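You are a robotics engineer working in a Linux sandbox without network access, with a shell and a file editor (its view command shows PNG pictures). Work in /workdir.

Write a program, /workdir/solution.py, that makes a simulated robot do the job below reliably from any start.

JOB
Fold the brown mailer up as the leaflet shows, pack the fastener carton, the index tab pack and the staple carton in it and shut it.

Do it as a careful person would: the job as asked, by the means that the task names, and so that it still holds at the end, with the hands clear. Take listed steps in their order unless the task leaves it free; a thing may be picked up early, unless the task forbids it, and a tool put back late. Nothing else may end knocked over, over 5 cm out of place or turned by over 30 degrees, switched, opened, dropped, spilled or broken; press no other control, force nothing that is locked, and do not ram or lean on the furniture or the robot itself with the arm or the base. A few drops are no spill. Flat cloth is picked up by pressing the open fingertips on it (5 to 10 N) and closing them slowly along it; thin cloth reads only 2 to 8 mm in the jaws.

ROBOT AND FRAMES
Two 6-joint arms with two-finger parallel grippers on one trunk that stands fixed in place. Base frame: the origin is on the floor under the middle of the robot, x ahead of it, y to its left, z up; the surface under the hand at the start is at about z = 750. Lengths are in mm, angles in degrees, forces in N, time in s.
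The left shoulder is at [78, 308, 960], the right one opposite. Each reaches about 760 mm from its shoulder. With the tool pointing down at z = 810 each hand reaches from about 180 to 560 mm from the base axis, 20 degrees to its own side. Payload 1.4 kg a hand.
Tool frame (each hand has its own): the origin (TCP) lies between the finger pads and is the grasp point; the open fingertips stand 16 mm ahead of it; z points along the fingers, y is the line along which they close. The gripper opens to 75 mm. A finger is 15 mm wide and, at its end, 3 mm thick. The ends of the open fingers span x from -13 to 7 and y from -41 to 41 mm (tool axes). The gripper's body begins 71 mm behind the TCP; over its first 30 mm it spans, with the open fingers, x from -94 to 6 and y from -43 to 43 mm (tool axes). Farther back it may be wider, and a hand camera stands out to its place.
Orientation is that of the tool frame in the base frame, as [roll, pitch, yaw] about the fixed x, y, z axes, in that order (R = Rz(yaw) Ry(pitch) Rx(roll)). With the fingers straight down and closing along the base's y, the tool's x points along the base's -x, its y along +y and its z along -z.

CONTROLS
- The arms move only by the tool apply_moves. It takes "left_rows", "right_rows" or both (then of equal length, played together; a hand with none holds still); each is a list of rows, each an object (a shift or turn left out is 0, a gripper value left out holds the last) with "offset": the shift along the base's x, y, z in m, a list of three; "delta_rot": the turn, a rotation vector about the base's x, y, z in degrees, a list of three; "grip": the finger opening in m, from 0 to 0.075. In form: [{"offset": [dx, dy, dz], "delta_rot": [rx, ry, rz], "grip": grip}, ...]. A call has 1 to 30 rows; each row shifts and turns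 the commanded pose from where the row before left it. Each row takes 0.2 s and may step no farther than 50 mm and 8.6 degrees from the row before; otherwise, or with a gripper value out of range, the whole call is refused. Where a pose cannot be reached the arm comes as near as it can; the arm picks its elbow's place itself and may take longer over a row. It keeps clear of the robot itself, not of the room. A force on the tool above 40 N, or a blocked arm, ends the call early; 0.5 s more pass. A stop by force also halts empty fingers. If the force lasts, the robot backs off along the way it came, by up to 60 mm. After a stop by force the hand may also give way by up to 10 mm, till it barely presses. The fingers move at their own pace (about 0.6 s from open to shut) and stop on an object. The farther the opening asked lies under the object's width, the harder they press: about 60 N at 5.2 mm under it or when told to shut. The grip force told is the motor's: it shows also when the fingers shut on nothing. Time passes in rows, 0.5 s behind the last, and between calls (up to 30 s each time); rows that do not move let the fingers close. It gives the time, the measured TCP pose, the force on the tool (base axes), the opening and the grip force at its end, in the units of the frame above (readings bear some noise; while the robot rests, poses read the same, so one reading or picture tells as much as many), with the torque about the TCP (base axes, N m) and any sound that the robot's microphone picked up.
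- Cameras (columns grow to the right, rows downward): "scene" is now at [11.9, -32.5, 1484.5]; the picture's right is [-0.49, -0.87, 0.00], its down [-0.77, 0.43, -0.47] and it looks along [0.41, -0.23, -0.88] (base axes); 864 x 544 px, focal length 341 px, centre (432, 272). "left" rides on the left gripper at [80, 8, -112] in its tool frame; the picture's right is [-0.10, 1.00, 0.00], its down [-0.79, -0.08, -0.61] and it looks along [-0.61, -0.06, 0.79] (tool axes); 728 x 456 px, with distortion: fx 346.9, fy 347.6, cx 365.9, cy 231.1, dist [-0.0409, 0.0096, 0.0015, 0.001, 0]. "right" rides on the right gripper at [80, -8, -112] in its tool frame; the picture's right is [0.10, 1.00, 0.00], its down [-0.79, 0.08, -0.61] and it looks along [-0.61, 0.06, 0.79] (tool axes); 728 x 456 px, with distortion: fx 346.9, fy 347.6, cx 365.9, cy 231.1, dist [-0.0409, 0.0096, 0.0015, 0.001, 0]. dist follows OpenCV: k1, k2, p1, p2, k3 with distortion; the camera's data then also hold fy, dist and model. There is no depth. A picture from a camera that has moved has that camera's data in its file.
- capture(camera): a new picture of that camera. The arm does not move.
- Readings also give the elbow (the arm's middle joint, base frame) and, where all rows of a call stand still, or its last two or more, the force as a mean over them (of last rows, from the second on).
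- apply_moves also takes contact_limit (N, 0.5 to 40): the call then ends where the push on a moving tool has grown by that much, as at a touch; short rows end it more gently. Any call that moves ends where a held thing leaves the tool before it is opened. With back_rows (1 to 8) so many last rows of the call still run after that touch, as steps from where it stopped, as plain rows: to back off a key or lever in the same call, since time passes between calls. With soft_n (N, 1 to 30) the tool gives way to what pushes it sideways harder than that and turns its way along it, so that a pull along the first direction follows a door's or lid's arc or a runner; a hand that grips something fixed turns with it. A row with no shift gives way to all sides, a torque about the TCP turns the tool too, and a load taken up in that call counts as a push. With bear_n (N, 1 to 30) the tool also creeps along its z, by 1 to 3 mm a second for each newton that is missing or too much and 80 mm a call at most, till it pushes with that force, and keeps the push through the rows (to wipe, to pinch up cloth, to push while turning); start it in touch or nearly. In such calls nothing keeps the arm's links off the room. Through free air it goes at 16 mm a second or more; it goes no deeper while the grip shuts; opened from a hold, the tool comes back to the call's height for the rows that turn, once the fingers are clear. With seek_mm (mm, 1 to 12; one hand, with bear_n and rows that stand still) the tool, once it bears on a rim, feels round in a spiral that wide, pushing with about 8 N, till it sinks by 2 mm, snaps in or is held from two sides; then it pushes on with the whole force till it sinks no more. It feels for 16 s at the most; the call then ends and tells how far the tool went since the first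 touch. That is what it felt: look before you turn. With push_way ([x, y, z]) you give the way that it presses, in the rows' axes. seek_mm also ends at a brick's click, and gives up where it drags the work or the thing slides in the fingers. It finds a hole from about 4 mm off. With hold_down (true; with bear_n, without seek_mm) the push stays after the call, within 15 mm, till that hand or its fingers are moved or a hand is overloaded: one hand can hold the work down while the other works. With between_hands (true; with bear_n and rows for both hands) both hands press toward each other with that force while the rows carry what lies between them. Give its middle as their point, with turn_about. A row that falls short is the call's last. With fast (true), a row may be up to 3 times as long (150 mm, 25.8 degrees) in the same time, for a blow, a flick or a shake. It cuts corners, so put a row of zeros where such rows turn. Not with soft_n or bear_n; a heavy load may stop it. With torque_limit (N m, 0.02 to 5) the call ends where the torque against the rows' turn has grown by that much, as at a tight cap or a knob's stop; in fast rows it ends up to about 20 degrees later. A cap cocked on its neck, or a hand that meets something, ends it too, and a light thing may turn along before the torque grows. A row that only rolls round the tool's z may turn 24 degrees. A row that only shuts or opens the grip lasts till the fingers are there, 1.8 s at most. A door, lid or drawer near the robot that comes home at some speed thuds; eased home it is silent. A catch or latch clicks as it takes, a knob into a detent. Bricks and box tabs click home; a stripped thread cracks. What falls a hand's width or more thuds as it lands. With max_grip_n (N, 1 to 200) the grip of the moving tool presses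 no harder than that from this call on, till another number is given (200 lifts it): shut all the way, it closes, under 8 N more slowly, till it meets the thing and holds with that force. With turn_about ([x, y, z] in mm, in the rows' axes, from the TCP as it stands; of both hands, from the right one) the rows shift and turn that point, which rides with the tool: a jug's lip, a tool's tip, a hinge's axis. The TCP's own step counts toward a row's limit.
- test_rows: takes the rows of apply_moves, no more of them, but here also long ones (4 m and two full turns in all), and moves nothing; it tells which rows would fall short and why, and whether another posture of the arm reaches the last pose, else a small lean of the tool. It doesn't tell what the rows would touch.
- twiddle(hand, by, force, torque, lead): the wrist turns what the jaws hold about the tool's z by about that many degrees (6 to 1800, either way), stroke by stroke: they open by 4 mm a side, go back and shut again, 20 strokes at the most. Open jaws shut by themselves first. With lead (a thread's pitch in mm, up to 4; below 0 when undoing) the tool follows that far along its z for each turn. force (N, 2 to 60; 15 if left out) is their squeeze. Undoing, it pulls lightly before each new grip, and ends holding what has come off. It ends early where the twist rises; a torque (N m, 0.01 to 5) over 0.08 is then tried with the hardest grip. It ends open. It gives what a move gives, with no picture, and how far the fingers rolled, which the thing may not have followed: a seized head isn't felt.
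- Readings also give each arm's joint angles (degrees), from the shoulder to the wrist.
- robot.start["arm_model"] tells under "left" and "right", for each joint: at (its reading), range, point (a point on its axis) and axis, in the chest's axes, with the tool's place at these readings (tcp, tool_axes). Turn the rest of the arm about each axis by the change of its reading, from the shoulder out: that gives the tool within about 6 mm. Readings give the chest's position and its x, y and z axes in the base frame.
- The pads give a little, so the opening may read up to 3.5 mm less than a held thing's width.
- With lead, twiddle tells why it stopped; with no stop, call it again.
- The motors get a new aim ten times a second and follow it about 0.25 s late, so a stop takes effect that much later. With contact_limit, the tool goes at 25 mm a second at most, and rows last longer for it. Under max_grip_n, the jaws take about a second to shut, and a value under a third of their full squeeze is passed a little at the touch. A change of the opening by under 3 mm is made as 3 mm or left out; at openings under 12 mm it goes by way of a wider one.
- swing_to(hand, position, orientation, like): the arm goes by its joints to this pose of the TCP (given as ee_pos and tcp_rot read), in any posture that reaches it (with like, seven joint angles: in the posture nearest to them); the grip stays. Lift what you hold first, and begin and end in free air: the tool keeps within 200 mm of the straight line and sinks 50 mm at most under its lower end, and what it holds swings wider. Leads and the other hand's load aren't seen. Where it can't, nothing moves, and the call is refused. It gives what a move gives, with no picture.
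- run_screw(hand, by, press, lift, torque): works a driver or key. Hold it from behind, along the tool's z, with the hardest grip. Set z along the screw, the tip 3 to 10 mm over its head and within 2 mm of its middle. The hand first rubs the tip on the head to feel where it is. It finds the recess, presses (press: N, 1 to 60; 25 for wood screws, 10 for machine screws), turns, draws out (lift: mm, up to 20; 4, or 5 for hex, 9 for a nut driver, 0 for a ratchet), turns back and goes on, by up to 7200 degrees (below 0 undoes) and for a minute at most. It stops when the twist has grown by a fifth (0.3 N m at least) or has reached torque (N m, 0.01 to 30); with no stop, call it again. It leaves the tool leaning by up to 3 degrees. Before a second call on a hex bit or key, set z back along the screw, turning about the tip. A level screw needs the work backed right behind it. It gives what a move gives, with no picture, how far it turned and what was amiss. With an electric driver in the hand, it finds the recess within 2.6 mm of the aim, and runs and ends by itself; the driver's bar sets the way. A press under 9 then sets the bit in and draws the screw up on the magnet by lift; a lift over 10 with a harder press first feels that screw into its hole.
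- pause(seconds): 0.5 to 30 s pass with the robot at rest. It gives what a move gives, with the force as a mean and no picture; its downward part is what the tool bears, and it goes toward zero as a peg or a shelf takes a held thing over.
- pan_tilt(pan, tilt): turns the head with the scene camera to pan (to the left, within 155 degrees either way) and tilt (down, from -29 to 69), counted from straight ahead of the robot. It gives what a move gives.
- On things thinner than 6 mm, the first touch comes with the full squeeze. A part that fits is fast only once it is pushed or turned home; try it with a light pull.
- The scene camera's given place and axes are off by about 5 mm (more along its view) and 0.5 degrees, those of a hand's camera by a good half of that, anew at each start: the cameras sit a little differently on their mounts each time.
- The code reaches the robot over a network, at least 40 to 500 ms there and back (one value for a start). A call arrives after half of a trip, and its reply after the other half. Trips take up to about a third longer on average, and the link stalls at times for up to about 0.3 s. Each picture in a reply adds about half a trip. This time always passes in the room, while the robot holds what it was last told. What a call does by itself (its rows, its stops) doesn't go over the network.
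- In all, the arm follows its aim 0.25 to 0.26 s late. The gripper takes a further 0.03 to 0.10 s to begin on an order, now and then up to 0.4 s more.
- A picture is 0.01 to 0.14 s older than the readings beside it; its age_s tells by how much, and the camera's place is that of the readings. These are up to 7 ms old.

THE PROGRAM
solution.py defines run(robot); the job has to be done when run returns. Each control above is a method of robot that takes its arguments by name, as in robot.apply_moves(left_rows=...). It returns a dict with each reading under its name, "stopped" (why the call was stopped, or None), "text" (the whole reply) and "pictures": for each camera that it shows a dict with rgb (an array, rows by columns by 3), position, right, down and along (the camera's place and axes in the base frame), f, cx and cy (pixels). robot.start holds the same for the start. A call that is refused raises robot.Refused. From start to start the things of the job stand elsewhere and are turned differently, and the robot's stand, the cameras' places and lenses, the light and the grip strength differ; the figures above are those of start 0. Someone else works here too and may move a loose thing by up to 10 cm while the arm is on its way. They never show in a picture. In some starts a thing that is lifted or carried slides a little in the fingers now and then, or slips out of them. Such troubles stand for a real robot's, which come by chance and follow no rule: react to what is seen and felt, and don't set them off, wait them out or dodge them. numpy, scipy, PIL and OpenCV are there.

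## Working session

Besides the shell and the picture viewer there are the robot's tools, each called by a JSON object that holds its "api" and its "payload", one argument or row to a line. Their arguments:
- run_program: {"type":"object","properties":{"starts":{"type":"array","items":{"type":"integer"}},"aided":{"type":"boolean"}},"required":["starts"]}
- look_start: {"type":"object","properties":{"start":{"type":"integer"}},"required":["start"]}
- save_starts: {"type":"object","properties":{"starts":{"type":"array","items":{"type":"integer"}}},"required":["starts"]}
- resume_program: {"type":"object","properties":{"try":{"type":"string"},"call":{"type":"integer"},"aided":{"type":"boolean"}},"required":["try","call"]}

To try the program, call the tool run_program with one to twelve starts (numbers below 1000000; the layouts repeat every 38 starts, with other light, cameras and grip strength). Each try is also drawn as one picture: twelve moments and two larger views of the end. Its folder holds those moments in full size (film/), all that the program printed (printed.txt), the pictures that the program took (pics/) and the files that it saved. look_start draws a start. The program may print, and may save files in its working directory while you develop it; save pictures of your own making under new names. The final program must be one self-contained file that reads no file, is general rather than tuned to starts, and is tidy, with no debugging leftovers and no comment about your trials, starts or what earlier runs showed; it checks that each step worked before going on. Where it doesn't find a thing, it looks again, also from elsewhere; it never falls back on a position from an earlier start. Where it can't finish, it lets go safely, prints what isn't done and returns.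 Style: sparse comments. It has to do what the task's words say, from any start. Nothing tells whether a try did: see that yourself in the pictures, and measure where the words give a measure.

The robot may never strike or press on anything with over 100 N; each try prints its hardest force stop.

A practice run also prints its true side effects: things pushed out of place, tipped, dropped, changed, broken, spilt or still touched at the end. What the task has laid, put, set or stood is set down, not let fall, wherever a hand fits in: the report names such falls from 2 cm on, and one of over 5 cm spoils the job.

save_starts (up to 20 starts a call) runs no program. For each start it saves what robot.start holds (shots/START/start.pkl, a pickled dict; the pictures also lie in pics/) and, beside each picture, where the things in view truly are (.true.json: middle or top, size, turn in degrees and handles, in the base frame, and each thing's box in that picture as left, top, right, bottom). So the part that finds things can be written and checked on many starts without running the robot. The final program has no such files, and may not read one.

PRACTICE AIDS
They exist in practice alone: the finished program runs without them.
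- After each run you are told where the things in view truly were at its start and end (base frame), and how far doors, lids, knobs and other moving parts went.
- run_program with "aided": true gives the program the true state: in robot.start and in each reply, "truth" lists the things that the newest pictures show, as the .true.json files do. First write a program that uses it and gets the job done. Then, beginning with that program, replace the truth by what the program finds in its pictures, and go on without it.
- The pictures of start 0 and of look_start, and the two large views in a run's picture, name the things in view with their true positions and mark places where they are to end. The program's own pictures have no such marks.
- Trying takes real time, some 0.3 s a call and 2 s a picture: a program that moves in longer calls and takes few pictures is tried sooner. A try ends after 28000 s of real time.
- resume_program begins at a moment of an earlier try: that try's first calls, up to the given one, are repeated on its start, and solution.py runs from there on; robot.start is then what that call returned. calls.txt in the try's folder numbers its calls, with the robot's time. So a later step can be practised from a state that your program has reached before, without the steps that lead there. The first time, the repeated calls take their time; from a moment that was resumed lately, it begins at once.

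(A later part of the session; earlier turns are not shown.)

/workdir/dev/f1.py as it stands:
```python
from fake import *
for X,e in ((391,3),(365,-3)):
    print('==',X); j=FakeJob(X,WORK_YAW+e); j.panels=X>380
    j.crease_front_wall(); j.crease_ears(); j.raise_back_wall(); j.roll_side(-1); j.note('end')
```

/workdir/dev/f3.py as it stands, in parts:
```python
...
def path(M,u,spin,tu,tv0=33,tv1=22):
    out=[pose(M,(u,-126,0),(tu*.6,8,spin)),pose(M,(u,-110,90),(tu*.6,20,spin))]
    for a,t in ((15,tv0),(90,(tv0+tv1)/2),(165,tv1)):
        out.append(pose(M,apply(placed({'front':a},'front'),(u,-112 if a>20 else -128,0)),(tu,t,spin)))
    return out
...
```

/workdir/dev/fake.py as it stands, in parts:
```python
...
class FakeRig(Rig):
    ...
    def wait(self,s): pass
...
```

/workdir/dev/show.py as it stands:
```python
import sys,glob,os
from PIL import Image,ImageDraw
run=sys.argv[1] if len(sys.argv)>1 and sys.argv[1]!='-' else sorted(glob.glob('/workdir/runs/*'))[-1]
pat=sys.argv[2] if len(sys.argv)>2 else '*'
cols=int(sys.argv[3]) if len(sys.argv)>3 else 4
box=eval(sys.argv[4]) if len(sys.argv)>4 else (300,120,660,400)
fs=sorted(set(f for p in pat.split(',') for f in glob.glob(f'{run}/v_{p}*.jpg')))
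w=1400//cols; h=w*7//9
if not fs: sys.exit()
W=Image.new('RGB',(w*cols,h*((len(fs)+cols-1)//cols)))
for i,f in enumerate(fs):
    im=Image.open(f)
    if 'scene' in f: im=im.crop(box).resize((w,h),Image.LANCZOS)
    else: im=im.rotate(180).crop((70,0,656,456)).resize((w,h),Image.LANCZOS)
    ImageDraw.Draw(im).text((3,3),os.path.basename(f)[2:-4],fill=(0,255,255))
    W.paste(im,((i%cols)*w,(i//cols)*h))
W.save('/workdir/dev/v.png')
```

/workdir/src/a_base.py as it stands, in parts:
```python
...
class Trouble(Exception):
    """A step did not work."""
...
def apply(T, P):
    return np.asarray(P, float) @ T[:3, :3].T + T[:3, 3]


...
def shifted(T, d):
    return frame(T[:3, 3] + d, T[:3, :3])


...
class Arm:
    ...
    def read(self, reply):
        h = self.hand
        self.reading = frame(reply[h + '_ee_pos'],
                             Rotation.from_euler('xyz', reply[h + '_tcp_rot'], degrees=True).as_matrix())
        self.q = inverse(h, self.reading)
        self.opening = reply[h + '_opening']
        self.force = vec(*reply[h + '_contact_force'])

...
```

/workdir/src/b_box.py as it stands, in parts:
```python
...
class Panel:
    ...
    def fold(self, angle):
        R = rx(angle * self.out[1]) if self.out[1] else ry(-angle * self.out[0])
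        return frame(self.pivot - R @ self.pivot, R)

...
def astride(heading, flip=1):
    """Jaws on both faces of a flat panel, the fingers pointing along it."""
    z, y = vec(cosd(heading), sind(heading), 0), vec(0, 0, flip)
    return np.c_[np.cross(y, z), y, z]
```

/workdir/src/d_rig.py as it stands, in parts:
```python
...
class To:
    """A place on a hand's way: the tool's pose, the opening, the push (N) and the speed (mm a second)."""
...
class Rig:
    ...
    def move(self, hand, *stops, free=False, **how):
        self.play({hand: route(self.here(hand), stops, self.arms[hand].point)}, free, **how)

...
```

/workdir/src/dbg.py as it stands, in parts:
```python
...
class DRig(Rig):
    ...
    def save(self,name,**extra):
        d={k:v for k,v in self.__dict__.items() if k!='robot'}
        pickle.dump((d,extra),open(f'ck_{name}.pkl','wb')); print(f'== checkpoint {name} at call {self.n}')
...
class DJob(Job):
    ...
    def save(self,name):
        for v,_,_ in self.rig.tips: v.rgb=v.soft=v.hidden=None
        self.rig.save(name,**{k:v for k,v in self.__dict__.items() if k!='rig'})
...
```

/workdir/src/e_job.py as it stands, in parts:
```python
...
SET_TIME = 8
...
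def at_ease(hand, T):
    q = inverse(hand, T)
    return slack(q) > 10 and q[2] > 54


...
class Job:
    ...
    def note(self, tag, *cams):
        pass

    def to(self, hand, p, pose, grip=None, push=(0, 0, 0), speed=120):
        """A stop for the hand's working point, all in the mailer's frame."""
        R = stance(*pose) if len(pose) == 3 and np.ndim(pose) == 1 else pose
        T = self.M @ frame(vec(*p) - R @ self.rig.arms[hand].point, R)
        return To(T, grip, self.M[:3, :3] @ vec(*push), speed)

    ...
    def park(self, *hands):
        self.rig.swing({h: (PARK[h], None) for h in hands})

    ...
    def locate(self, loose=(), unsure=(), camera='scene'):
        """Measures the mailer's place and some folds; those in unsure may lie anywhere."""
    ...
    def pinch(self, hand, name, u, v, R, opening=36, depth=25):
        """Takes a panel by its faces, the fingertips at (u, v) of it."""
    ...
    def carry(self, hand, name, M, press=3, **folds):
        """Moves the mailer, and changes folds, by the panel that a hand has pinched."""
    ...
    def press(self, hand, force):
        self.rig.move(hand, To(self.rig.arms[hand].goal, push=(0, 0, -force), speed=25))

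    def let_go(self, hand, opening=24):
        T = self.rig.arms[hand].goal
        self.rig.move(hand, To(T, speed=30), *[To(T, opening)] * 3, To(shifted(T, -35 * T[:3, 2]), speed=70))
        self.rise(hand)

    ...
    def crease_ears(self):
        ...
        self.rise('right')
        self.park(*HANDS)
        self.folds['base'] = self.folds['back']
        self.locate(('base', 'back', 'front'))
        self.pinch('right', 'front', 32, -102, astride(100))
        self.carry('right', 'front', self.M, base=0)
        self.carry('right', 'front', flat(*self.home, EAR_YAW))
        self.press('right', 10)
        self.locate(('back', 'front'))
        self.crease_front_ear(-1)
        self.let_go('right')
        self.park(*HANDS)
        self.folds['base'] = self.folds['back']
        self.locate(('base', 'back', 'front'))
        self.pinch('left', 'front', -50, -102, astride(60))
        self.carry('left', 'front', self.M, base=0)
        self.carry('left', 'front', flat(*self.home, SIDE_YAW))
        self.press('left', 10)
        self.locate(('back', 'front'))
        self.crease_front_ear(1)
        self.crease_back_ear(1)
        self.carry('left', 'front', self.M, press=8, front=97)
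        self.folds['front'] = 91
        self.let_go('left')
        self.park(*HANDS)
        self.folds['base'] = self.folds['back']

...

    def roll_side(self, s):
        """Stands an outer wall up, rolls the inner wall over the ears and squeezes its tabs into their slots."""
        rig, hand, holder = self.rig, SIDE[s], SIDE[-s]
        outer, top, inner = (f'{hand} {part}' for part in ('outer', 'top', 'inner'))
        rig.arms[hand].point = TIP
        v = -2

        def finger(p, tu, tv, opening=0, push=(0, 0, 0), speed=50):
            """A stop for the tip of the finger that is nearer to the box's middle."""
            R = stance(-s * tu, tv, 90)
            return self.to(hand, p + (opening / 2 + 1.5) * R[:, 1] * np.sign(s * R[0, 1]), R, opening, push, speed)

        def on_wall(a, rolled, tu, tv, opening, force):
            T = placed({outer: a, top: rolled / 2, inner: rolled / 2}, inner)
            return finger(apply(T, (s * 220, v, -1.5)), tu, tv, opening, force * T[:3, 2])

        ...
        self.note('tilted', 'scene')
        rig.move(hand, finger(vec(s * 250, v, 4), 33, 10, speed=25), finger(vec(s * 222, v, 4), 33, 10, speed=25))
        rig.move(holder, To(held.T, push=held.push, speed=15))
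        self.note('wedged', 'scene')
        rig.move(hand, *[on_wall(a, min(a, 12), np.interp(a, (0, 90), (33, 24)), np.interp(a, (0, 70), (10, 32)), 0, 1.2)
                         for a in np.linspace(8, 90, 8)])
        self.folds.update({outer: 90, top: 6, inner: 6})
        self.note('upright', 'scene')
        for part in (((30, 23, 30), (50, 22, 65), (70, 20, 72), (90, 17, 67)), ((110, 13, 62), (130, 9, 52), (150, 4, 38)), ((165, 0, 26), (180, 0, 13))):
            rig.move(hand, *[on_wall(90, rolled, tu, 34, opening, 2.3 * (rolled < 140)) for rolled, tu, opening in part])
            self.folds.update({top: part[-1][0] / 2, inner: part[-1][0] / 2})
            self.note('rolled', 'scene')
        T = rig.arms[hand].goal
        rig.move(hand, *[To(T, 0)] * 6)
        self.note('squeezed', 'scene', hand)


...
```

```bash
cd /workdir; python - <<'E'
p='src/e_job.py'; s=open(p).read()
old=s[s.index("        self.carry('left', 'front', self.M, press=8, front=97)"):s.index("    def roll_side(self, s):")]
new='''        self.park('right')

    def raise_back_wall(self):
        """Turns the back wall up by its right ear, grasp after grasp, and keeps hold of it."""
        name = 'right back ear'
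        for _ in range(4):
            self.locate(('back', name))
            start = self.folds['back']
            spot = np.interp(start, (10, 35), (110, 117)), np.interp(start, (10, 35), (85, 95))
            p = self.spot(name, *spot)[0] + (0, 0, 25)
            lean = next((a for a in range(-14, 10, 2) if at_ease('right', self.to('right', p, (0, a, 90)).T)), 10)
            lean = max(lean, start - 52)
            self.pinch('right', name, *spot, astride(180 - lean + start), opening=30)
            goal = min(start + 46 - lean, 92)
            if goal > 88:
                break
            self.carry('right', name, self.M, press=2, back=min(goal, 80))
            self.rig.wait(SET_TIME)
            self.note('raised', 'scene')
            self.carry('right', name, self.M, press=0, back=.63 * self.folds['back'] - 5)
            self.let_go('right')
            self.park('right')
        else:
            raise Trouble('the back wall does not come up')
        self.carry('right', name, self.M, press=2, back=60)
        self.carry('left', 'front', self.M, press=8, front=97)
        self.folds['front'] = 91
        self.let_go('left')
        self.park('left')
        self.carry('right', name, shifted(self.M, (20, 0, 0)), press=5, back=95)
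        self.folds['back'] = 92
        self.press('right', 12)
        self.note('raised', 'scene')
        self.locate(('back', 'front', 'lid'))

'''
s=s.replace(old,new)
open(p,'w').write(s)
E
cd dev; python f1.py | cut -c1-170 | grep -v "flat\|set\|pinned"
```

```text
== 391
  wedged:  [l:left back ear -1 z8]
  pinched front: lJ=10j3
  wedged:  [l:front -1 z3] [r:right back ear -1 z8]
  pinched right back ear: rJ=11j4 [l:front -1 z3] [r:right back ear -1 z-9]
  raised:  [l:front -1 z3] [r:right back ear -1 z-17]
  pinched right back ear: rJ=7j4 [l:front -1 z3] [r:lid 1 z-45] [r:right wing 3 z-45]
  raised: lJ=12j3 [r:right front ear 3 z-17]
  tilted:  [r:right front ear 4 z-17] [r:right back ear -1 z8]
  wedged:  [r:right front ear 3 z-17]
  upright:  [r:right front ear 3 z-17]
  rolled:  [l:lid 2 z-45] [l:flap 2 z-45] [l:left wing 2 z-44] [r:right front ear 3 z-17]
  rolled:  [l:lid 5 z-45] [l:left wing 4 z-45] [r:right front ear 3 z-17]
  rolled:  [l:lid 5 z-45] [l:left front ear 1 z8] [l:left back ear 1 z3] [l:left wing 5 z-45] [l:left outer 3 z-9] [l:left top 1 z-17] [r:right front ear 3 z-17]
  squeezed:  [l:lid 5 z-45] [l:left front ear -1 z8] [l:left back ear -1 z8] [l:left wing 5 z-45] [l:left top -1 z-17] [l:left inner -1 z3] [r:right front ear 3 z-17]
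== 365
  let go: rroom=22
  pinched right back ear: rJ=7j4
  pinched right back ear: rJ=7j4
  raised: rroom=22
  wedged: rroom=22
```

```bash
cd /workdir; cat > solution.py <<'E'
import sys; sys.path.insert(0,'/workdir/src')
from dbg import *
def run(robot):
    job=start(robot,'038_start38','front')
    job.crease_ears(); job.note('done','scene'); job.save('ears')
    job.raise_back_wall(); job.save('back'); job.roll_side(-1); job.save('left')
E
```

```text
(no output)
```

{"api": "resume_program", "payload": {
  "try": "038_start38",
  "call": 99,
  "aided": true
}}

```text
start 38: the program ran to its end; ended at 563 s after 135 calls; force stops 0; side effects: mailer right back ear is still touched; mailer left side is still touched; mailer left roll is still touched; mailer left inner is still touched; picture: runs/040_start38/film.png
truly, at the start (base frame, mm): brown mailer middle [455.0, -299.0, 751.0], turned -12.0 degrees; fastener carton middle [379.0, 147.0, 766.0], turned -94.0 degrees; brown mailer inside top [456.0, -295.0, 753.0], turned -12.0 degrees; index tab pack middle [464.0, 147.0, 766.0], turned -90.0 degrees; staple carton middle [549.0, 147.0, 766.0], turned -87.0 degrees; brown mailer left outer wall middle [330.0, -272.0, 751.0], turned to -0.0 degrees (shut 90.0, open 0.0); brown mailer left wall top middle [293.0, -264.0, 751.0], turned to -0.0 degrees (shut 90.0, open 0.0); brown mailer left back ear middle [362.0, -186.0, 751.0], turned to 0.0 degrees (shut 90.0, open 0.0); brown mailer left inner wall middle [257.0, -255.0, 751.0], turned to -0.0 degrees (shut 90.0, open 0.0); brown mailer left front ear middle [323.0, -363.0, 751.0], turned to -0.0 degrees (shut 90.0, open 0.0); brown mailer left lid wing middle [390.0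, -98.0, 751.0], turned to 0.0 degrees (shut 90.0, open 0.0); brown mailer back wall middle [475.0, -209.0, 751.0], turned to -0.0 degrees (shut 90.0, open 0.0); brown mailer front wall middle [435.0, -389.0, 751.0], turned to 0.0 degrees (shut 90.0, open 0.0); brown mailer lid middle [495.0, -121.0, 751.0], turned to 0.0 degrees (shut 90.0, open 0.0); brown mailer right back ear middle [588.0, -236.0, 751.0], turned to 0.0 degrees (shut 90.0, open 0.0); brown mailer right outer wall middle [580.0, -327.0, 751.0], turned to -0.0 degrees (shut 90.0, open 0.0)
truly, at the end (base frame, mm): brown mailer middle [414.0, -249.0, 751.0], turned -90.0 degrees; brown mailer inside top [418.0, -249.0, 753.0], turned -90.0 degrees; staple carton middle [549.0, 147.0, 766.0], turned -87.0 degrees; brown mailer left wall top middle [414.0, -140.0, 822.0], turned to 7.9 degrees (shut 90.0, open 0.0); brown mailer right back ear middle [446.0, -333.0, 784.0], turned to 101.2 degrees (shut 90.0, open 0.0); brown mailer left inner wall middle [414.0, -173.0, 816.0], turned to 110.7 degrees (shut 90.0, open 0.0); brown mailer left outer wall middle [414.0, -148.0, 785.0], turned to 77.6 degrees (shut 90.0, open 0.0); brown mailer right front ear middle [384.0, -336.0, 784.0], turned to 95.5 degrees (shut 90.0, open 0.0); brown mailer left front ear middle [383.0, -163.0, 784.0], turned to 99.8 degrees (shut 90.0, open 0.0); brown mailer left back ear middle [445.0, -161.0, 784.0], turned to 96.0 degrees (shut 90.0, open 0.0); brown mailer right outer wall middle [415.0, -377.0, 752.0], turned to 0.2 degrees (shut 90.0, open 0.0); brown mailer left lid wing middle [469.0, -141.0, 876.0], turned to -1.4 degrees (shut 90.0, open 0.0); brown mailer right lid wing middle [469.0, -356.0,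 876.0], turned to 0.0 degrees (shut 90.0, open 0.0); brown mailer back wall middle [471.0, -248.0, 786.0], turned to 91.9 degrees (shut 90.0, open 0.0); brown mailer right wall top middle [415.0, -415.0, 752.0], turned to -0.1 degrees (shut 90.0, open 0.0); brown mailer front wall middle [358.0, -249.0, 786.0], turned to 91.8 degrees (shut 90.0, open 0.0)
truly, parts that move: brown mailer left outer wall turns from 90 (shut) to 0 (open) degrees: -0 at the start, -1.6 to 77.6 on the way, 77.6 at the end; brown mailer left wall top turns from 90 (shut) to 0 (open) degrees: -0 at the start, -0.4 to 74.9 on the way, 7.9 at the end; brown mailer left back ear turns from 90 (shut) to 0 (open) degrees: 0 at the start, -0.1 to 158.4 on the way, 96 at the end; brown mailer left inner wall turns from 90 (shut) to 0 (open) degrees: -0 at the start, -0.3 to 110.7 on the way, 110.7 at the end; brown mailer left front ear turns from 90 (shut) to 0 (open) degrees: -0 at the start, -53.7 to 160.6 on the way, 99.8 at the end; brown mailer left lid wing turns from 90 (shut) to 0 (open) degrees: 0 at the start, -2.5 to 0.2 on the way, -1.4 at the end; brown mailer back wall turns from 90 (shut) to 0 (open) degrees: -0 at the start, -0 to 92.4 on the way, 91.9 at the end; brown mailer front wall turns from 90 (shut) to 0 (open) degrees: 0 at the start, 0 to 153.7 on the way, 91.8 at the end
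```

```bash
cd /workdir; dev/o | grep -v "flat\|wedged" | tail -n +9 | cut -c1-230; python dev/show.py - '1[89]*,2*' 4
```

```text
#143 363s pinched front: M=405,-228,759 -85 t7 F=84.3 B=8.4 lfe=95.7 rfe=-25.9 lbe=94.5  L[-51.  -56.6  60. ]o3
#147 368s located [ 384.5 -238.1] -93.0 back=7.9(0/3) front=82.0(49/86) [276 471]: M=394,-234,753 -92 t1 F=84.5 B=8.8 lfe=95.7 rfe=-25.9 lo=0.8 ro=0.3  L[-53.6 -66.2  43.2]o3
#156 394s set right front ear: M=393,-232,752 -93 t0 F=84.6 B=8.9 lfe=95.7 rfe=95.7 lbe=94.5 lo=0.7 ro=0.3  L[-56.1 -66.6  42.6]o3 R[105.5 -20.4  97.5]o0
#169 424s set right back ear: M=395,-228,751 -92 t0 F=84.7 B=6.5 lfe=95.7 rfe=95.7 lbe=94.5 rbe=93.7 lo=0.6 ro=0.3  L[-58.5 -66.   42.4]o3 R[104.4 100.4  98.6]o0
#171 428s done: M=395,-228,751 -92 t0 F=84.7 B=6.5 lfe=95.7 rfe=95.7 lbe=94.5 rbe=93.7 lo=0.6 ro=0.3  L[-58.6 -66.   42.4]o3
== checkpoint ears at call 171
#172 428s located [ 385.1 -230.5] -93.4 back=5.3(12/17) right back ear=92.9(40/42) [338 536]: M=395,-228,751 -92 t0 F=84.8 B=6.5 lfe=95.7 rfe=95.7 lbe=94.5 rbe=93.7 lo=0.6 ro=0.3  L[-50.6 -66.5  42.4]o3
#178 440s pinched right back ear: M=395,-228,752 -92 t0 F=84.9 B=6.5 lfe=95.7 rfe=95.7 rbe=92.6 lo=0.6 ro=0.3 L=-1.3  L[-50.9 -66.5  42.4]o3 R[89.1 82.9 22.4]o2
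#181 453s raised: M=394,-228,752 -93 t0 F=85.1 B=62.1 lfe=95.7 rfe=95.7 lbe=94.5 rbe=93.3 lo=0.6 ro=0.3 L=-1.3  L[-51.2 -66.6  42.4]o3 R[90.6 53.2 36.9]o2
#186 462s located [ 384.4 -229.6] -93.7 back=27.8(12/16) right back ear=92.6(45/45) [325 543]: M=394,-227,752 -93 t0 F=84.9 B=28.9 lfe=95.7 rfe=95.7 lbe=94.5 rbe=93.2 lo=0.6 ro=0.3 L=-1.3  L[-50.3 -66.   42.5]o3
#192 475s pinched right back ear: M=394,-227,752 -93 t0 F=85.0 B=28.8 lfe=95.7 rfe=95.7 lbe=94.5 rbe=92.5 lo=0.6 ro=0.3 L=-1.3  L[-50.6 -66.   42.5]o3 R[89.3 76.5 40.3]o2
#195 487s raised: M=394,-227,751 -93 t0 F=85.0 B=80.8 lfe=95.6 rfe=95.7 lbe=94.5 rbe=93.0 lo=0.6 ro=0.3 L=-1.3  L[-50.7 -66.   42.4]o3 R[90.4 37.4 42.6]o2
#200 496s located [ 388.5 -227.6] -93.6 back=38.6(22/50) right back ear=92.5(42/44) [343 606]: M=399,-225,752 -92 t0 F=84.3 B=39.5 lfe=95.6 rfe=95.7 lbe=94.5 rbe=92.7 lo=0.6 ro=0.3 L=-1.3  L[-49.8 -66.8  42.1]o3
#206 508s pinched right back ear: M=399,-226,752 -93 t0 F=84.1 B=36.9 lfe=95.6 rfe=95.7 lbe=94.5 rbe=92.6 lo=0.6 ro=0.3 L=-1.3  L[-50.1 -66.4  42.1]o3 R[90.2 70.6 45.1]o2
#214 526s raised: M=411,-230,751 -89 t0 F=91.4 B=92.4 lfe=93.6 rfe=95.6 lbe=94.5 rbe=97.3 L=-1.2  R[91.6 23.8 34.5]o2
#215 526s located [ 399.7 -233.3] -90.1 back=91.0(30/53) front=88.5(82/99) lid=1.6(1/2) [363 583]: M=411,-230,751 -89 t0 F=91.4 B=92.4 lfe=93.6 rfe=95.6 lbe=94.5 rbe=97.3 L=-1.2  R[87.2 26.9 34.5]o2
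== checkpoint back at call 215
#220 536s tilted: M=411,-230,758 -89 t4 F=91.4 B=92.1 rfe=95.6 rbe=96.5 ro=4.2 L=-1.2  L[-255.2   -2.    12.1]o0 R[90.  30.2 37.8]o2
#225 546s upright: M=414,-233,751 -90 t0 B=92.4 lfe=93.6 rfe=95.6 rbe=96.5 lo=53.1 ro=0.5 lt=15.0 li=15.8  L[-141.4    1.9  110.2]o0 R[90.9 27.7 34.1]o2
#227 550s rolled: M=414,-249,751 -90 t0 B=92.3 lfe=93.6 rfe=95.5 lbe=94.4 rbe=101.1 lo=66.1 lt=74.9 li=32.7 lw=-2.4  L[-83.    0.7  66.1]o67 R[103.2  29.3  34.1]o2
#229 553s rolled: M=414,-249,751 -90 t0 B=92.0 lfe=93.6 rfe=95.5 lbe=94.4 rbe=101.1 lo=71.0 lt=39.7 li=77.0 lw=-1.4  L[-79.3   3.   65.3]o40 R[102.8  29.7  34.2]o2
#231 555s rolled: M=414,-249,751 -90 t0 B=92.0 lfe=96.9 rfe=95.5 lbe=95.6 rbe=101.2 lo=74.8 lt=10.7 li=106.8 lw=-1.4  L[-81.7   2.   66. ]o27 R[102.9  29.8  34.1]o2
#234 562s squeezed: M=414,-249,751 -90 t0 F=91.8 B=91.9 lfe=99.8 rfe=95.5 lbe=96.0 rbe=101.2 lo=77.5 lt=8.5 li=110.0 lw=-1.4  L[-81.6   2.5  66.5]o22 R[103.   30.   34.4]o2
== checkpoint left at call 234
```

View /workdir/dev/v.png

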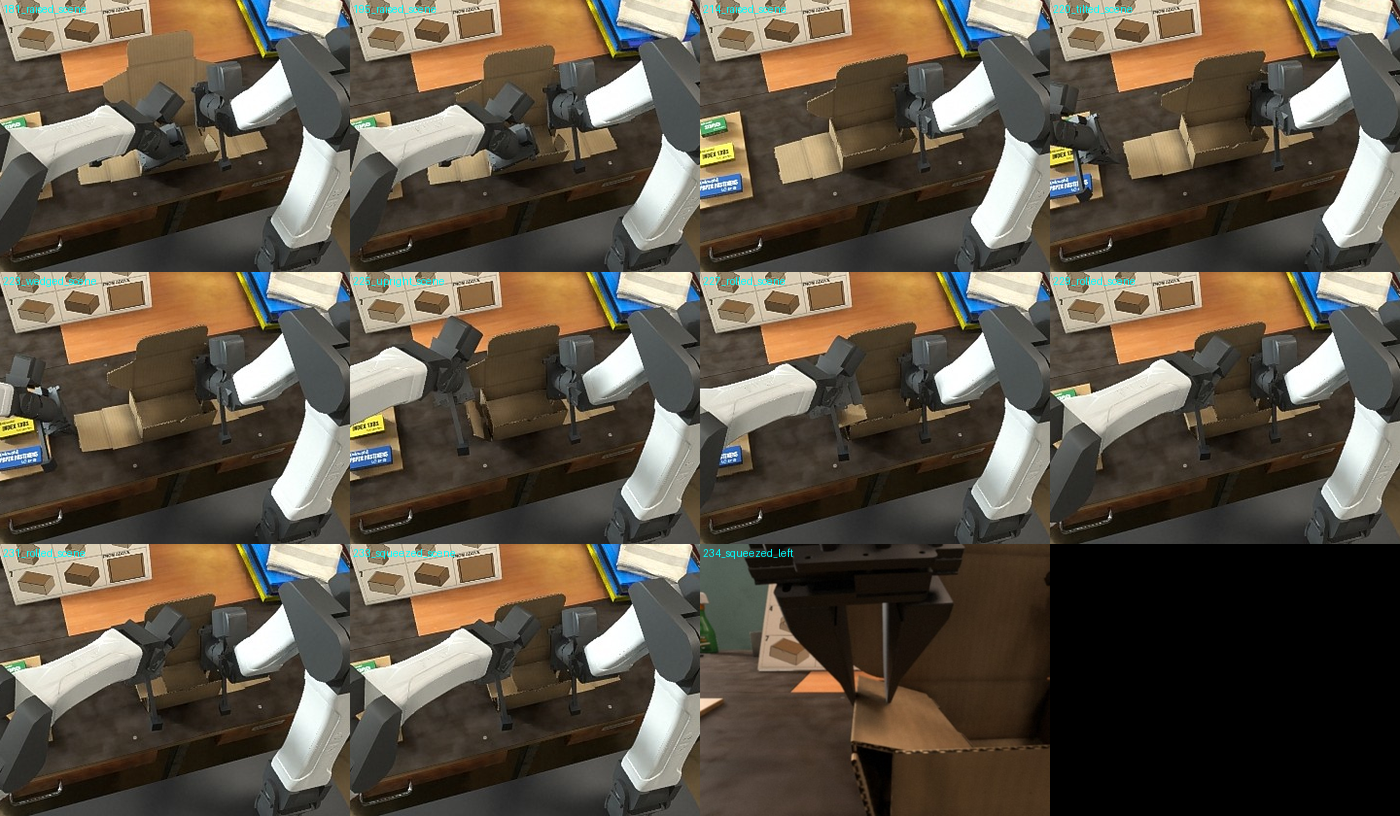

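```bash
cd /workdir; python - <<'E'
p='src/e_job.py'; s=open(p).read()
s=s.replace("""        self.locate(('back', 'front', 'lid'))

""","""        self.locate(('back', 'front'))

    def ease_back_wall(self):
        \"\"\"Lets the back wall lean out a little, so that the side wall gets past the lid's wing.\"\"\"
        arm = self.rig.arms['right']
        self.press('right', 6)
        self.folds['lid'] = -1.2
        for _ in range(5):
            self.locate(('back', 'front'))
            off = 88 - self.folds['back']
            if abs(off) < 1:
                return
            turn = self.M @ PANELS['back'].fold(np.clip(off, -4, 4)) @ inv(self.M)
            self.rig.move('right', To(turn @ arm.goal, push=arm.push, speed=20))

""")
open(p,'w').write(s)
E
cat > solution.py <<'E'
import sys; sys.path.insert(0,'/workdir/src')
from dbg import *
def run(robot):
    job=start(robot,'040_start38','back')
    job.ease_back_wall(); job.save('back'); job.roll_side(-1); job.save('left')
E
```

```text
(no output)
```

{"api": "resume_program", "payload": {
  "try": "040_start38",
  "call": 215,
  "aided": true
}}

```text
start 38: the program crashed; ended at 561 s after 20 calls; force stops 0; side effects: mailer right back ear is still touched; mailer left inner is still touched; picture: runs/041_start38/film.png
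truly, at the start (base frame, mm): brown mailer middle [455.0, -299.0, 751.0], turned -12.0 degrees; fastener carton middle [379.0, 147.0, 766.0], turned -94.0 degrees; brown mailer inside top [456.0, -295.0, 753.0], turned -12.0 degrees; index tab pack middle [464.0, 147.0, 766.0], turned -90.0 degrees; staple carton middle [549.0, 147.0, 766.0], turned -87.0 degrees; brown mailer left outer wall middle [330.0, -272.0, 751.0], turned to -0.0 degrees (shut 90.0, open 0.0); brown mailer left wall top middle [293.0, -264.0, 751.0], turned to -0.0 degrees (shut 90.0, open 0.0); brown mailer left back ear middle [362.0, -186.0, 751.0], turned to 0.0 degrees (shut 90.0, open 0.0); brown mailer left inner wall middle [257.0, -255.0, 751.0], turned to -0.0 degrees (shut 90.0, open 0.0); brown mailer left front ear middle [323.0, -363.0, 751.0], turned to -0.0 degrees (shut 90.0, open 0.0); brown mailer left lid wing middle [390.0, -98.0, 751.0], turned to 0.0 degrees (shut 90.0, open 0.0); brown mailer back wall middle [475.0, -209.0, 751.0], turned to -0.0 degrees (shut 90.0, open 0.0); brown mailer front wall middle [435.0, -389.0, 751.0], turned to 0.0 degrees (shut 90.0, open 0.0); brown mailer lid middle [495.0, -121.0, 751.0], turned to 0.0 degrees (shut 90.0, open 0.0); brown mailer right back ear middle [588.0, -236.0, 751.0], turned to 0.0 degrees (shut 90.0, open 0.0); brown mailer right outer wall middle [580.0, -327.0, 751.0], turned to -0.0 degrees (shut 90.0, open 0.0)
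truly, at the end (base frame, mm): brown mailer middle [410.0, -236.0, 751.0], turned -88.0 degrees; brown mailer inside top [414.0, -236.0, 753.0], turned -88.0 degrees; staple carton middle [549.0, 147.0, 766.0], turned -87.0 degrees; brown mailer left inner wall middle [407.0, -145.0, 861.0], turned to -6.0 degrees (shut 90.0, open 0.0); brown mailer right back ear middle [445.0, -321.0, 785.0], turned to 98.9 degrees (shut 90.0, open 0.0); brown mailer right front ear middle [381.0, -324.0, 784.0], turned to 95.5 degrees (shut 90.0, open 0.0); brown mailer left outer wall middle [407.0, -143.0, 786.0], turned to 90.5 degrees (shut 90.0, open 0.0); brown mailer left lid wing middle [468.0, -126.0, 876.0], turned to 0.1 degrees (shut 90.0, open 0.0); brown mailer left back ear middle [440.0, -147.0, 785.0], turned to 95.0 degrees (shut 90.0, open 0.0); brown mailer right outer wall middle [414.0, -364.0, 752.0], turned to 0.5 degrees (shut 90.0, open 0.0); brown mailer right lid wing middle [474.0, -341.0, 876.0], turned to 0.0 degrees (shut 90.0, open 0.0); brown mailer back wall middle [468.0, -234.0, 786.0], turned to 88.7 degrees (shut 90.0, open 0.0); brown mailer right wall top middle [415.0, -401.0, 752.0], turned to -0.1 degrees (shut 90.0, open 0.0); brown mailer lid middle [471.0, -234.0, 876.0], turned to -1.1 degrees (shut 90.0, open 0.0); brown mailer front wall middle [353.0, -237.0, 786.0], turned to 91.4 degrees (shut 90.0, open 0.0); brown mailer right inner wall middle [416.0, -439.0, 752.0], turned to 0.1 degrees (shut 90.0, open 0.0)
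truly, parts that move: brown mailer left outer wall turns from 90 (shut) to 0 (open) degrees: -0 at the start, -1.5 to 90.5 on the way, 90.5 at the end; brown mailer left wall top turns from 90 (shut) to 0 (open) degrees: -0 at the start, -0.2 to 18.7 on the way, 7.7 at the end; brown mailer left back ear turns from 90 (shut) to 0 (open) degrees: 0 at the start, -0.1 to 158.4 on the way, 95 at the end; brown mailer left inner wall turns from 90 (shut) to 0 (open) degrees: -0 at the start, -6.2 to 6.5 on the way, -6 at the end; brown mailer left front ear turns from 90 (shut) to 0 (open) degrees: -0 at the start, -35.9 to 160.6 on the way, 93.6 at the end; brown mailer left lid wing turns from 90 (shut) to 0 (open) degrees: 0 at the start, 0 to 0.1 on the way, 0.1 at the end; brown mailer back wall turns from 90 (shut) to 0 (open) degrees: -0 at the start, -0 to 92.4 on the way, 88.7 at the end; brown mailer front wall turns from 90 (shut) to 0 (open) degrees: 0 at the start, 0 to 92.4 on the way, 91.4 at the end
Traceback (most recent call last):
  File "solution.py", line 5, in run
    job.ease_back_wall(); job.save('back'); job.roll_side(-1); job.save('left')
                                            ~~~~~~~~~~~~~^^^^
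  File "/workdir/src/e_job.py", line 460, in roll_side
    rig.move(hand, *[on_wall(90, rolled, tu, 34, opening, 2.3 * (rolled < 140)) for rolled, tu, opening in part])
    ~~~~~~~~^^^^^^^^^^^^^^^^^^^^^^^^^^^^^^^^^^^^^^^^^^^^^^^^^^^^^^^^^^^^^^^^^^^^^^^^^^^^^^^^^^^^^^^^^^^^^^^^^^^^^
  File "/workdir/src/d_rig.py", line 96, in move
    self.play({hand: route(self.here(hand), stops, self.arms[hand].point)}, free, **how)
    ~~~~~~~~~^^^^^^^^^^^^^^^^^^^^^^^^^^^^^^^^^^^^^^^^^^^^^^^^^^^^^^^^^^^^^^^^^^^^^^^^^^^
  File "/workdir/src/d_rig.py", line 58, in play
    self.send(plans, **how)
    ~~~~~~~~~^^^^^^^^^^^^^^
  File "/workdir/src/d_rig.py", line 89, in send
    raise Trouble(f"the arm was stopped ({reply['stopped'] or 'out of reach'})")
a_base.Trouble: the arm was stopped (stopped in row 3 (left hand): the held thing left the tool; the commanded pose is now the measured one)
```

```bash
cd /workdir; dev/o | cut -c1-230
```

```text
#217 528s located [ 399.7 -233.4] -90.1 back=93.0(34/54) front=88.7(88/99) [360 581]: M=411,-230,751 -89 t0 F=91.4 B=92.4 lfe=93.6 rfe=95.6 lbe=94.5 rbe=97.3 L=-1.2  R[87.3 28.6 36.5]o2
#219 530s located [ 400.5 -233.4] -90.0 back=89.0(29/53) front=88.8(88/99) [366 585]: M=411,-230,751 -89 t0 F=91.4 B=88.4 lfe=93.6 rfe=95.6 lbe=94.5 rbe=97.5 L=-1.2  R[87.4 32.3 39.7]o2
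== checkpoint back at call 219
#225 541s tilted: M=411,-230,758 -89 t4 F=91.4 B=88.3 rfe=95.6 rbe=96.7 ro=4.0 L=-1.2  L[-255.4   -0.9   12. ]o0 R[89.9 32.6 40.8]o2
#228 546s wedged: M=411,-232,751 -89 t0 F=91.4 B=88.5 rfe=95.6 rbe=96.5 lo=5.0 ro=0.7 lt=2.7 li=2.3 L=-1.2  L[-231.6   -1.1   -0.2]o0 R[89.4 30.6 38.7]o2
#230 552s upright: M=409,-233,751 -88 t0 B=88.6 rfe=95.6 lbe=94.5 rbe=97.6 lo=89.2 ro=0.6 lt=6.9 li=6.3 L=-1.2  L[-83.4  -0.7 129.3]o0 R[89.2 30.7 38.7]o2
#232 556s rolled: M=409,-233,751 -88 t0 F=91.4 B=88.6 rfe=95.6 lbe=94.5 rbe=98.0 lo=85.0 ro=0.5 lt=6.1 li=-3.8 L=-1.2  L[-68.3   1.7  86.2]o67 R[89.2 30.5 38.6]o2
#234 558s rolled: M=409,-234,751 -88 t0 F=91.4 B=88.7 rfe=95.6 lbe=94.6 rbe=98.2 lo=90.5 ro=0.5 lt=18.7 li=1.1 L=-1.2  L[-72.1   6.3  75.6]o38 R[89.8 30.4 38.5]o2
   !! 235 stopped in row 3 (left hand): the held thing left the tool; the commanded pose is now the measured one
  File "solution.py", line 5, in run
    job.ease_back_wall(); job.save('back'); job.roll_side(-1); job.save('left')
                                            ~~~~~~~~~~~~~^^^^
  File "/workdir/src/e_job.py", line 460, in roll_side
    rig.move(hand, *[on_wall(90, rolled, tu, 34, opening, 2.3 * (rolled < 140)) for rolled, tu, opening in part])
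    ~~~~~~~~^^^^^^^^^^^^^^^^^^^^^^^^^^^^^^^^^^^^^^^^^^^^^^^^^^^^^^^^^^^^^^^^^^^^^^^^^^^^^^^^^^^^^^^^^^^^^^^^^^^^^
  File "/workdir/src/d_rig.py", line 96, in move
    self.play({hand: route(self.here(hand), stops, self.arms[hand].point)}, free, **how)
```

```bash
cd /workdir; python dev/show.py - '23*' 3 '(330,140,600,350)'; tail -8 runs/041_start38/calls.txt
```

```text
228 546.0 s capture
229 551.8 s apply_moves
230 552.1 s capture
231 555.7 s apply_moves
232 556.0 s capture
233 558.2 s apply_moves
234 558.6 s capture
235 561.0 s apply_moves
```

View /workdir/dev/v.png

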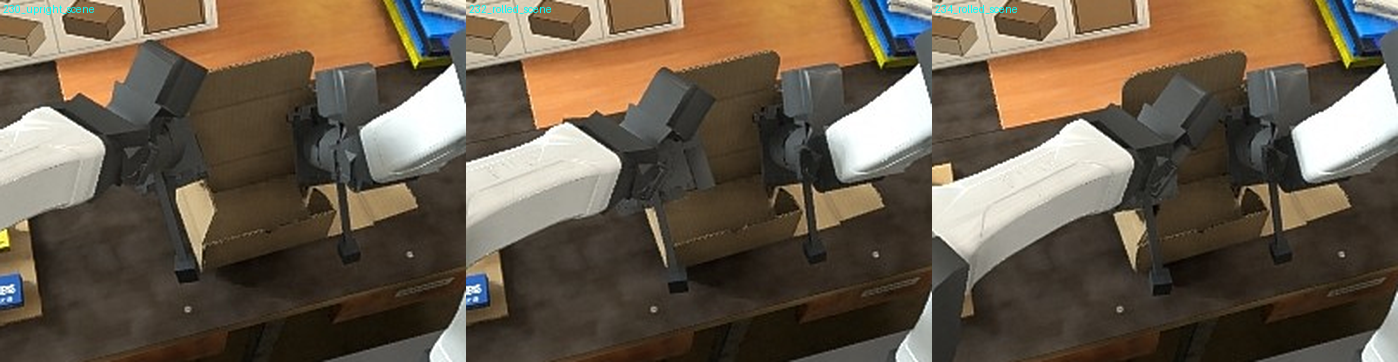

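```bash
cd /workdir; python - <<'E'
p='src/e_job.py'; s=open(p).read()
s=s.replace("""            return finger(apply(T, (s * 220, v, -1.5)), tu, tv, opening, force * T[:3, 2])""",
"""            far = np.interp(a, (10, 70), (222, 205)) + np.interp(rolled, (90, 170), (0, 14))
            return finger(apply(T, (s * far, v, -1.5)), tu, tv, opening, force * T[:3, 2], 35)""")
s=s.replace("""(((30, 23, 30), (50, 22, 65), (70, 20, 72), (90, 17, 67)), ((110, 13, 62), (130, 9, 52), (150, 4, 38)), ((165, 0, 26), (180, 0, 13)))""",
"""(((30, 24, 0), (45, 24, 20)), ((60, 23, 55), (75, 22, 62)), ((90, 20, 62), (110, 16, 56)), ((130, 10, 48), (150, 4, 36)), ((165, 0, 26), (180, 0, 13)))""")
s=s.replace("2.3 * (rolled < 140)","np.interp(rolled, (30, 50, 130, 160), (4, 3.3, 3, 0))")
open(p,'w').write(s)
E
cat > solution.py <<'E'
import sys; sys.path.insert(0,'/workdir/src')
from dbg import *
def run(robot):
    job=start(robot,'041_start38','back')
    job.roll_side(-1); job.save('left')
E
```

```text
(no output)
```

{"api": "resume_program", "payload": {
  "try": "041_start38",
  "call": 219,
  "aided": true
}}

```text
start 38: the program ran to its end; ended at 569 s after 25 calls; force stops 0; side effects: mailer right back ear is still touched; mailer left side is still touched; mailer left inner is still touched; picture: runs/042_start38/film.png
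truly, at the start (base frame, mm): brown mailer middle [455.0, -299.0, 751.0], turned -12.0 degrees; fastener carton middle [379.0, 147.0, 766.0], turned -94.0 degrees; brown mailer inside top [456.0, -295.0, 753.0], turned -12.0 degrees; index tab pack middle [464.0, 147.0, 766.0], turned -90.0 degrees; staple carton middle [549.0, 147.0, 766.0], turned -87.0 degrees; brown mailer left outer wall middle [330.0, -272.0, 751.0], turned to -0.0 degrees (shut 90.0, open 0.0); brown mailer left wall top middle [293.0, -264.0, 751.0], turned to -0.0 degrees (shut 90.0, open 0.0); brown mailer left back ear middle [362.0, -186.0, 751.0], turned to 0.0 degrees (shut 90.0, open 0.0); brown mailer left inner wall middle [257.0, -255.0, 751.0], turned to -0.0 degrees (shut 90.0, open 0.0); brown mailer left front ear middle [323.0, -363.0, 751.0], turned to -0.0 degrees (shut 90.0, open 0.0); brown mailer left lid wing middle [390.0, -98.0, 751.0], turned to 0.0 degrees (shut 90.0, open 0.0); brown mailer back wall middle [475.0, -209.0, 751.0], turned to -0.0 degrees (shut 90.0, open 0.0); brown mailer front wall middle [435.0, -389.0, 751.0], turned to 0.0 degrees (shut 90.0, open 0.0); brown mailer lid middle [495.0, -121.0, 751.0], turned to 0.0 degrees (shut 90.0, open 0.0); brown mailer right back ear middle [588.0, -236.0, 751.0], turned to 0.0 degrees (shut 90.0, open 0.0); brown mailer right outer wall middle [580.0, -327.0, 751.0], turned to -0.0 degrees (shut 90.0, open 0.0)
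truly, at the end (base frame, mm): brown mailer middle [410.0, -233.0, 751.0], turned -88.0 degrees; brown mailer inside top [414.0, -233.0, 753.0], turned -88.0 degrees; staple carton middle [549.0, 147.0, 766.0], turned -87.0 degrees; brown mailer left wall top middle [408.0, -142.0, 820.0], turned to 92.4 degrees (shut 90.0, open 0.0); brown mailer right back ear middle [445.0, -318.0, 785.0], turned to 97.6 degrees (shut 90.0, open 0.0); brown mailer left inner wall middle [408.0, -155.0, 788.0], turned to 71.5 degrees (shut 90.0, open 0.0); brown mailer left outer wall middle [407.0, -139.0, 786.0], turned to 89.2 degrees (shut 90.0, open 0.0); brown mailer left front ear middle [376.0, -143.0, 784.0], turned to 89.5 degrees (shut 90.0, open 0.0); brown mailer right front ear middle [381.0, -321.0, 784.0], turned to 95.6 degrees (shut 90.0, open 0.0); brown mailer right outer wall middle [414.0, -361.0, 752.0], turned to 0.5 degrees (shut 90.0, open 0.0); brown mailer right lid wing middle [474.0, -339.0, 876.0], turned to 0.0 degrees (shut 90.0, open 0.0); brown mailer left lid wing middle [468.0, -123.0, 876.0], turned to 0.1 degrees (shut 90.0, open 0.0); brown mailer back wall middle [468.0, -231.0, 786.0], turned to 88.7 degrees (shut 90.0, open 0.0); brown mailer right wall top middle [415.0, -398.0, 752.0], turned to -0.1 degrees (shut 90.0, open 0.0); brown mailer front wall middle [353.0, -234.0, 786.0], turned to 90.9 degrees (shut 90.0, open 0.0); brown mailer lid middle [471.0, -231.0, 876.0], turned to -1.2 degrees (shut 90.0, open 0.0)
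truly, parts that move: brown mailer left outer wall turns from 90 (shut) to 0 (open) degrees: -0 at the start, -1.4 to 90.5 on the way, 89.2 at the end; brown mailer left wall top turns from 90 (shut) to 0 (open) degrees: -0 at the start, -0.1 to 97.9 on the way, 92.4 at the end; brown mailer left back ear turns from 90 (shut) to 0 (open) degrees: 0 at the start, 0 to 94.5 on the way, 94.5 at the end; brown mailer left inner wall turns from 90 (shut) to 0 (open) degrees: -0 at the start, -0 to 71.5 on the way, 71.5 at the end; brown mailer left front ear turns from 90 (shut) to 0 (open) degrees: -0 at the start, -0 to 93.6 on the way, 89.5 at the end; brown mailer left lid wing turns from 90 (shut) to 0 (open) degrees: 0 at the start, 0 to 0.1 on the way, 0.1 at the end; brown mailer back wall turns from 90 (shut) to 0 (open) degrees: -0 at the start, -0 to 92.4 on the way, 88.7 at the end; brown mailer front wall turns from 90 (shut) to 0 (open) degrees: 0 at the start, 0 to 91.4 on the way, 90.9 at the end
```

```bash
cd /workdir; dev/o | cut -c1-230
```

```text
#225 541s tilted: M=411,-231,758 -89 t4 F=91.4 B=88.2 rfe=95.6 rbe=96.7 ro=4.1 L=-1.2  L[-255.8   -1.5   11.6]o0 R[90.4 32.6 40.7]o2
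#228 545s wedged: M=411,-232,751 -89 t0 F=91.4 B=88.4 rfe=95.6 rbe=96.5 lo=5.3 ro=0.7 lt=2.7 li=2.4 L=-1.2  L[-231.    -0.4   -0.3]o0 R[89.7 30.5 38.7]o2
#231 554s upright: M=410,-232,751 -89 t0 B=88.6 rfe=95.6 lbe=94.5 rbe=97.0 lo=90.4 ro=0.6 lt=6.4 li=5.8 L=-1.2  L[-85.5   0.8 116.2]o0 R[89.6 30.6 38.6]o2
#233 556s rolled: M=410,-233,751 -88 t0 B=88.6 rfe=95.6 rbe=97.4 lo=90.5 ro=0.6 lt=28.2 li=14.1 L=-1.2  L[-69.3  -3.6 104.2]o20 R[89.6 30.6 38.6]o2
#235 558s rolled: M=410,-233,751 -88 t0 F=91.4 B=88.6 rfe=95.6 rbe=97.5 lo=90.4 ro=0.6 lt=53.6 li=12.9 L=-1.2  L[-77.6   0.3  78.4]o62 R[89.6 30.6 38.6]o2
#237 561s rolled: M=410,-233,751 -88 t0 F=91.2 B=88.6 lfe=93.6 rfe=95.6 rbe=97.5 lo=83.5 ro=0.6 lt=87.1 li=22.0 L=-1.2  L[-80.4  -1.2  54.1]o57 R[89.6 30.6 38.6]o2
#239 563s rolled: M=410,-232,751 -88 t0 F=91.0 B=88.7 lfe=93.6 rfe=95.6 rbe=97.4 lo=89.0 ro=0.5 lt=97.9 li=33.9  L[-77.5   3.4  44.4]o36 R[89.  30.6 38.8]o2
#241 565s rolled: M=410,-233,751 -88 t0 F=90.9 B=88.7 rfe=95.6 rbe=97.6 lo=89.3 ro=0.5 lt=93.0 li=70.4 L=-1.2  L[-85.5   1.9  41.8]o16 R[89.2 30.6 38.8]o2
#244 568s squeezed: M=410,-233,751 -88 t0 F=90.9 B=88.7 lfe=89.5 rfe=95.6 rbe=97.6 lo=89.2 ro=0.5 lt=92.4 li=71.4 L=-1.2  L[-85.6   2.   41.8]o16 R[89.2 30.6 38.8]o2
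== checkpoint left at call 244
```

```bash
cd /workdir; python - <<'E'
p='src/e_job.py'; s=open(p).read()
s=s.replace(""", ((130, 10, 48), (150, 4, 36)), ((165, 0, 26), (180, 0, 13)))""",""", ((130, 8, 46),))""")
s=s.replace("""        T = rig.arms[hand].goal
        rig.move(hand, *[To(T, 0)] * 6)
""","""        rig.move(hand, finger(vec(s * 56, v, 30), 3, 34, 40, (0, 0, -3), 30), finger(vec(s * 57, v, 12), 0, 34, 38, (0, 0, -2), 30))
        self.note('deep', 'scene')
        rig.move(hand, *[finger(vec(s * (95 - opening - 1.5), v, 12), 0, 34, opening) for opening in (34, 30, 26, 22, 18, 14, 10)])
        self.note('closed', 'scene')
        T = rig.arms[hand].goal
        rig.move(hand, *[To(T, 0)] * 6)
""")
open(p,'w').write(s)
E
```

```text
(no output)
```

{"api": "resume_program", "payload": {
  "try": "041_start38",
  "call": 219,
  "aided": true
}}

```text
start 38: the program crashed; ended at 567 s after 22 calls; force stops 0; side effects: mailer right back ear is still touched; mailer left side is still touched; mailer left inner is still touched; picture: runs/043_start38/film.png
truly, at the start (base frame, mm): brown mailer middle [455.0, -299.0, 751.0], turned -12.0 degrees; fastener carton middle [379.0, 147.0, 766.0], turned -94.0 degrees; brown mailer inside top [456.0, -295.0, 753.0], turned -12.0 degrees; index tab pack middle [464.0, 147.0, 766.0], turned -90.0 degrees; staple carton middle [549.0, 147.0, 766.0], turned -87.0 degrees; brown mailer left outer wall middle [330.0, -272.0, 751.0], turned to -0.0 degrees (shut 90.0, open 0.0); brown mailer left wall top middle [293.0, -264.0, 751.0], turned to -0.0 degrees (shut 90.0, open 0.0); brown mailer left back ear middle [362.0, -186.0, 751.0], turned to 0.0 degrees (shut 90.0, open 0.0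); brown mailer left inner wall middle [257.0, -255.0, 751.0], turned to -0.0 degrees (shut 90.0, open 0.0); brown mailer left front ear middle [323.0, -363.0, 751.0], turned to -0.0 degrees (shut 90.0, open 0.0); brown mailer left lid wing middle [390.0, -98.0, 751.0], turned to 0.0 degrees (shut 90.0, open 0.0); brown mailer back wall middle [475.0, -209.0, 751.0], turned to -0.0 degrees (shut 90.0, open 0.0); brown mailer front wall middle [435.0, -389.0, 751.0], turned to 0.0 degrees (shut 90.0, open 0.0); brown mailer lid middle [495.0, -121.0, 751.0], turned to 0.0 degrees (shut 90.0, open 0.0); brown mailer right back ear middle [588.0, -236.0, 751.0], turned to 0.0 degrees (shut 90.0, open 0.0); brown mailer right outer wall middle [580.0, -327.0, 751.0], turned to -0.0 degrees (shut 90.0, open 0.0)
truly, at the end (base frame, mm): brown mailer middle [410.0, -234.0, 752.0], turned -88.0 degrees; fastener carton middle [379.0, 147.0, 766.0], turned -94.0 degrees; brown mailer inside top [414.0, -234.0, 753.0], turned -88.0 degrees; index tab pack middle [464.0, 147.0, 766.0], turned -90.0 degrees; staple carton middle [549.0, 147.0, 766.0], turned -87.0 degrees; brown mailer left outer wall middle [407.0, -141.0, 786.0], turned to 89.9 degrees (shut 90.0, open 0.0); brown mailer right back ear middle [445.0, -319.0, 785.0], turned to 98.5 degrees (shut 90.0, open 0.0); brown mailer right front ear middle [381.0, -323.0, 784.0], turned to 95.5 degrees (shut 90.0, open 0.0); brown mailer right outer wall middle [414.0, -362.0, 752.0], turned to 0.5 degrees (shut 90.0, open 0.0); brown mailer right lid wing middle [474.0, -340.0, 876.0], turned to 0.0 degrees (shut 90.0, open 0.0); brown mailer back wall middle [468.0, -233.0, 786.0], turned to 88.9 degrees (shut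 90.0, open 0.0); brown mailer right wall top middle [415.0, -400.0, 752.0], turned to -0.1 degrees (shut 90.0, open 0.0); brown mailer front wall middle [353.0, -236.0, 786.0], turned to 91.0 degrees (shut 90.0, open 0.0); brown mailer left lid wing middle [468.0, -125.0, 876.0], turned to 0.1 degrees (shut 90.0, open 0.0); brown mailer lid middle [471.0, -232.0, 876.0], turned to -1.2 degrees (shut 90.0, open 0.0); brown mailer right inner wall middle [416.0, -437.0, 752.0], turned to 0.1 degrees (shut 90.0, open 0.0)
truly, parts that move: brown mailer left outer wall turns from 90 (shut) to 0 (open) degrees: -0 at the start, -1.7 to 90.4 on the way, 89.9 at the end; brown mailer left wall top turns from 90 (shut) to 0 (open) degrees: -0 at the start, -0.4 to 97.9 on the way, 97.9 at the end; brown mailer left back ear turns from 90 (shut) to 0 (open) degrees: 0 at the start, 0 to 94.5 on the way, 94.5 at the end; brown mailer left inner wall turns from 90 (shut) to 0 (open) degrees: -0 at the start, -0.2 to 109.6 on the way, 109.6 at the end; brown mailer left front ear turns from 90 (shut) to 0 (open) degrees: -0 at the start, -0 to 93.6 on the way, 93.6 at the end; brown mailer left lid wing turns from 90 (shut) to 0 (open) degrees: 0 at the start, 0 to 0.1 on the way, 0.1 at the end; brown mailer back wall turns from 90 (shut) to 0 (open) degrees: -0 at the start, -0 to 92.4 on the way, 88.9 at the end; brown mailer front wall turns from 90 (shut) to 0 (open) degrees: 0 at the start, 0 to 91.4 on the way, 91 at the end
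Traceback (most recent call last):
  File "solution.py", line 5, in run
    job.roll_side(-1); job.save('left')
    ~~~~~~~~~~~~~^^^^
  File "/workdir/src/e_job.py", line 466, in roll_side
    rig.move(hand, *[finger(vec(s * (95 - opening - 1.5), v, 12), 0, 34, opening) for opening in (34, 30, 26, 22, 18, 14, 10)])
    ~~~~~~~~^^^^^^^^^^^^^^^^^^^^^^^^^^^^^^^^^^^^^^^^^^^^^^^^^^^^^^^^^^^^^^^^^^^^^^^^^^^^^^^^^^^^^^^^^^^^^^^^^^^^^^^^^^^^^^^^^^^
  File "/workdir/src/d_rig.py", line 96, in move
    self.play({hand: route(self.here(hand), stops, self.arms[hand].point)}, free, **how)
    ~~~~~~~~~^^^^^^^^^^^^^^^^^^^^^^^^^^^^^^^^^^^^^^^^^^^^^^^^^^^^^^^^^^^^^^^^^^^^^^^^^^^
  File "/workdir/src/d_rig.py", line 58, in play
    self.send(plans, **how)
    ~~~~~~~~~^^^^^^^^^^^^^^
  File "/workdir/src/d_rig.py", line 89, in send
    raise Trouble(f"the arm was stopped ({reply['stopped'] or 'out of reach'})")
a_base.Trouble: the arm was stopped (stopped in row 7 (left hand): the held thing left the tool; the commanded pose is now the measured one)
```

```bash
cd /workdir; dev/o | cut -c1-230 | tail -7; cp runs/043*/v_*squeezed_left.jpg dev/a.jpg
```

```text
    job.roll_side(-1); job.save('left')
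    ~~~~~~~~~~~~~^^^^
  File "/workdir/src/e_job.py", line 466, in roll_side
    rig.move(hand, *[finger(vec(s * (95 - opening - 1.5), v, 12), 0, 34, opening) for opening in (34, 30, 26, 22, 18, 14, 10)])
    ~~~~~~~~^^^^^^^^^^^^^^^^^^^^^^^^^^^^^^^^^^^^^^^^^^^^^^^^^^^^^^^^^^^^^^^^^^^^^^^^^^^^^^^^^^^^^^^^^^^^^^^^^^^^^^^^^^^^^^^^^^^
  File "/workdir/src/d_rig.py", line 96, in move
    self.play({hand: route(self.here(hand), stops, self.arms[hand].point)}, free, **how)cp: cannot stat 'runs/043*/v_*squeezed_left.jpg': No such file or directory
```

View /workdir/dev/a.jpg

```text
The path /workdir/dev/a.jpg does not exist. Please provide a valid path.
```

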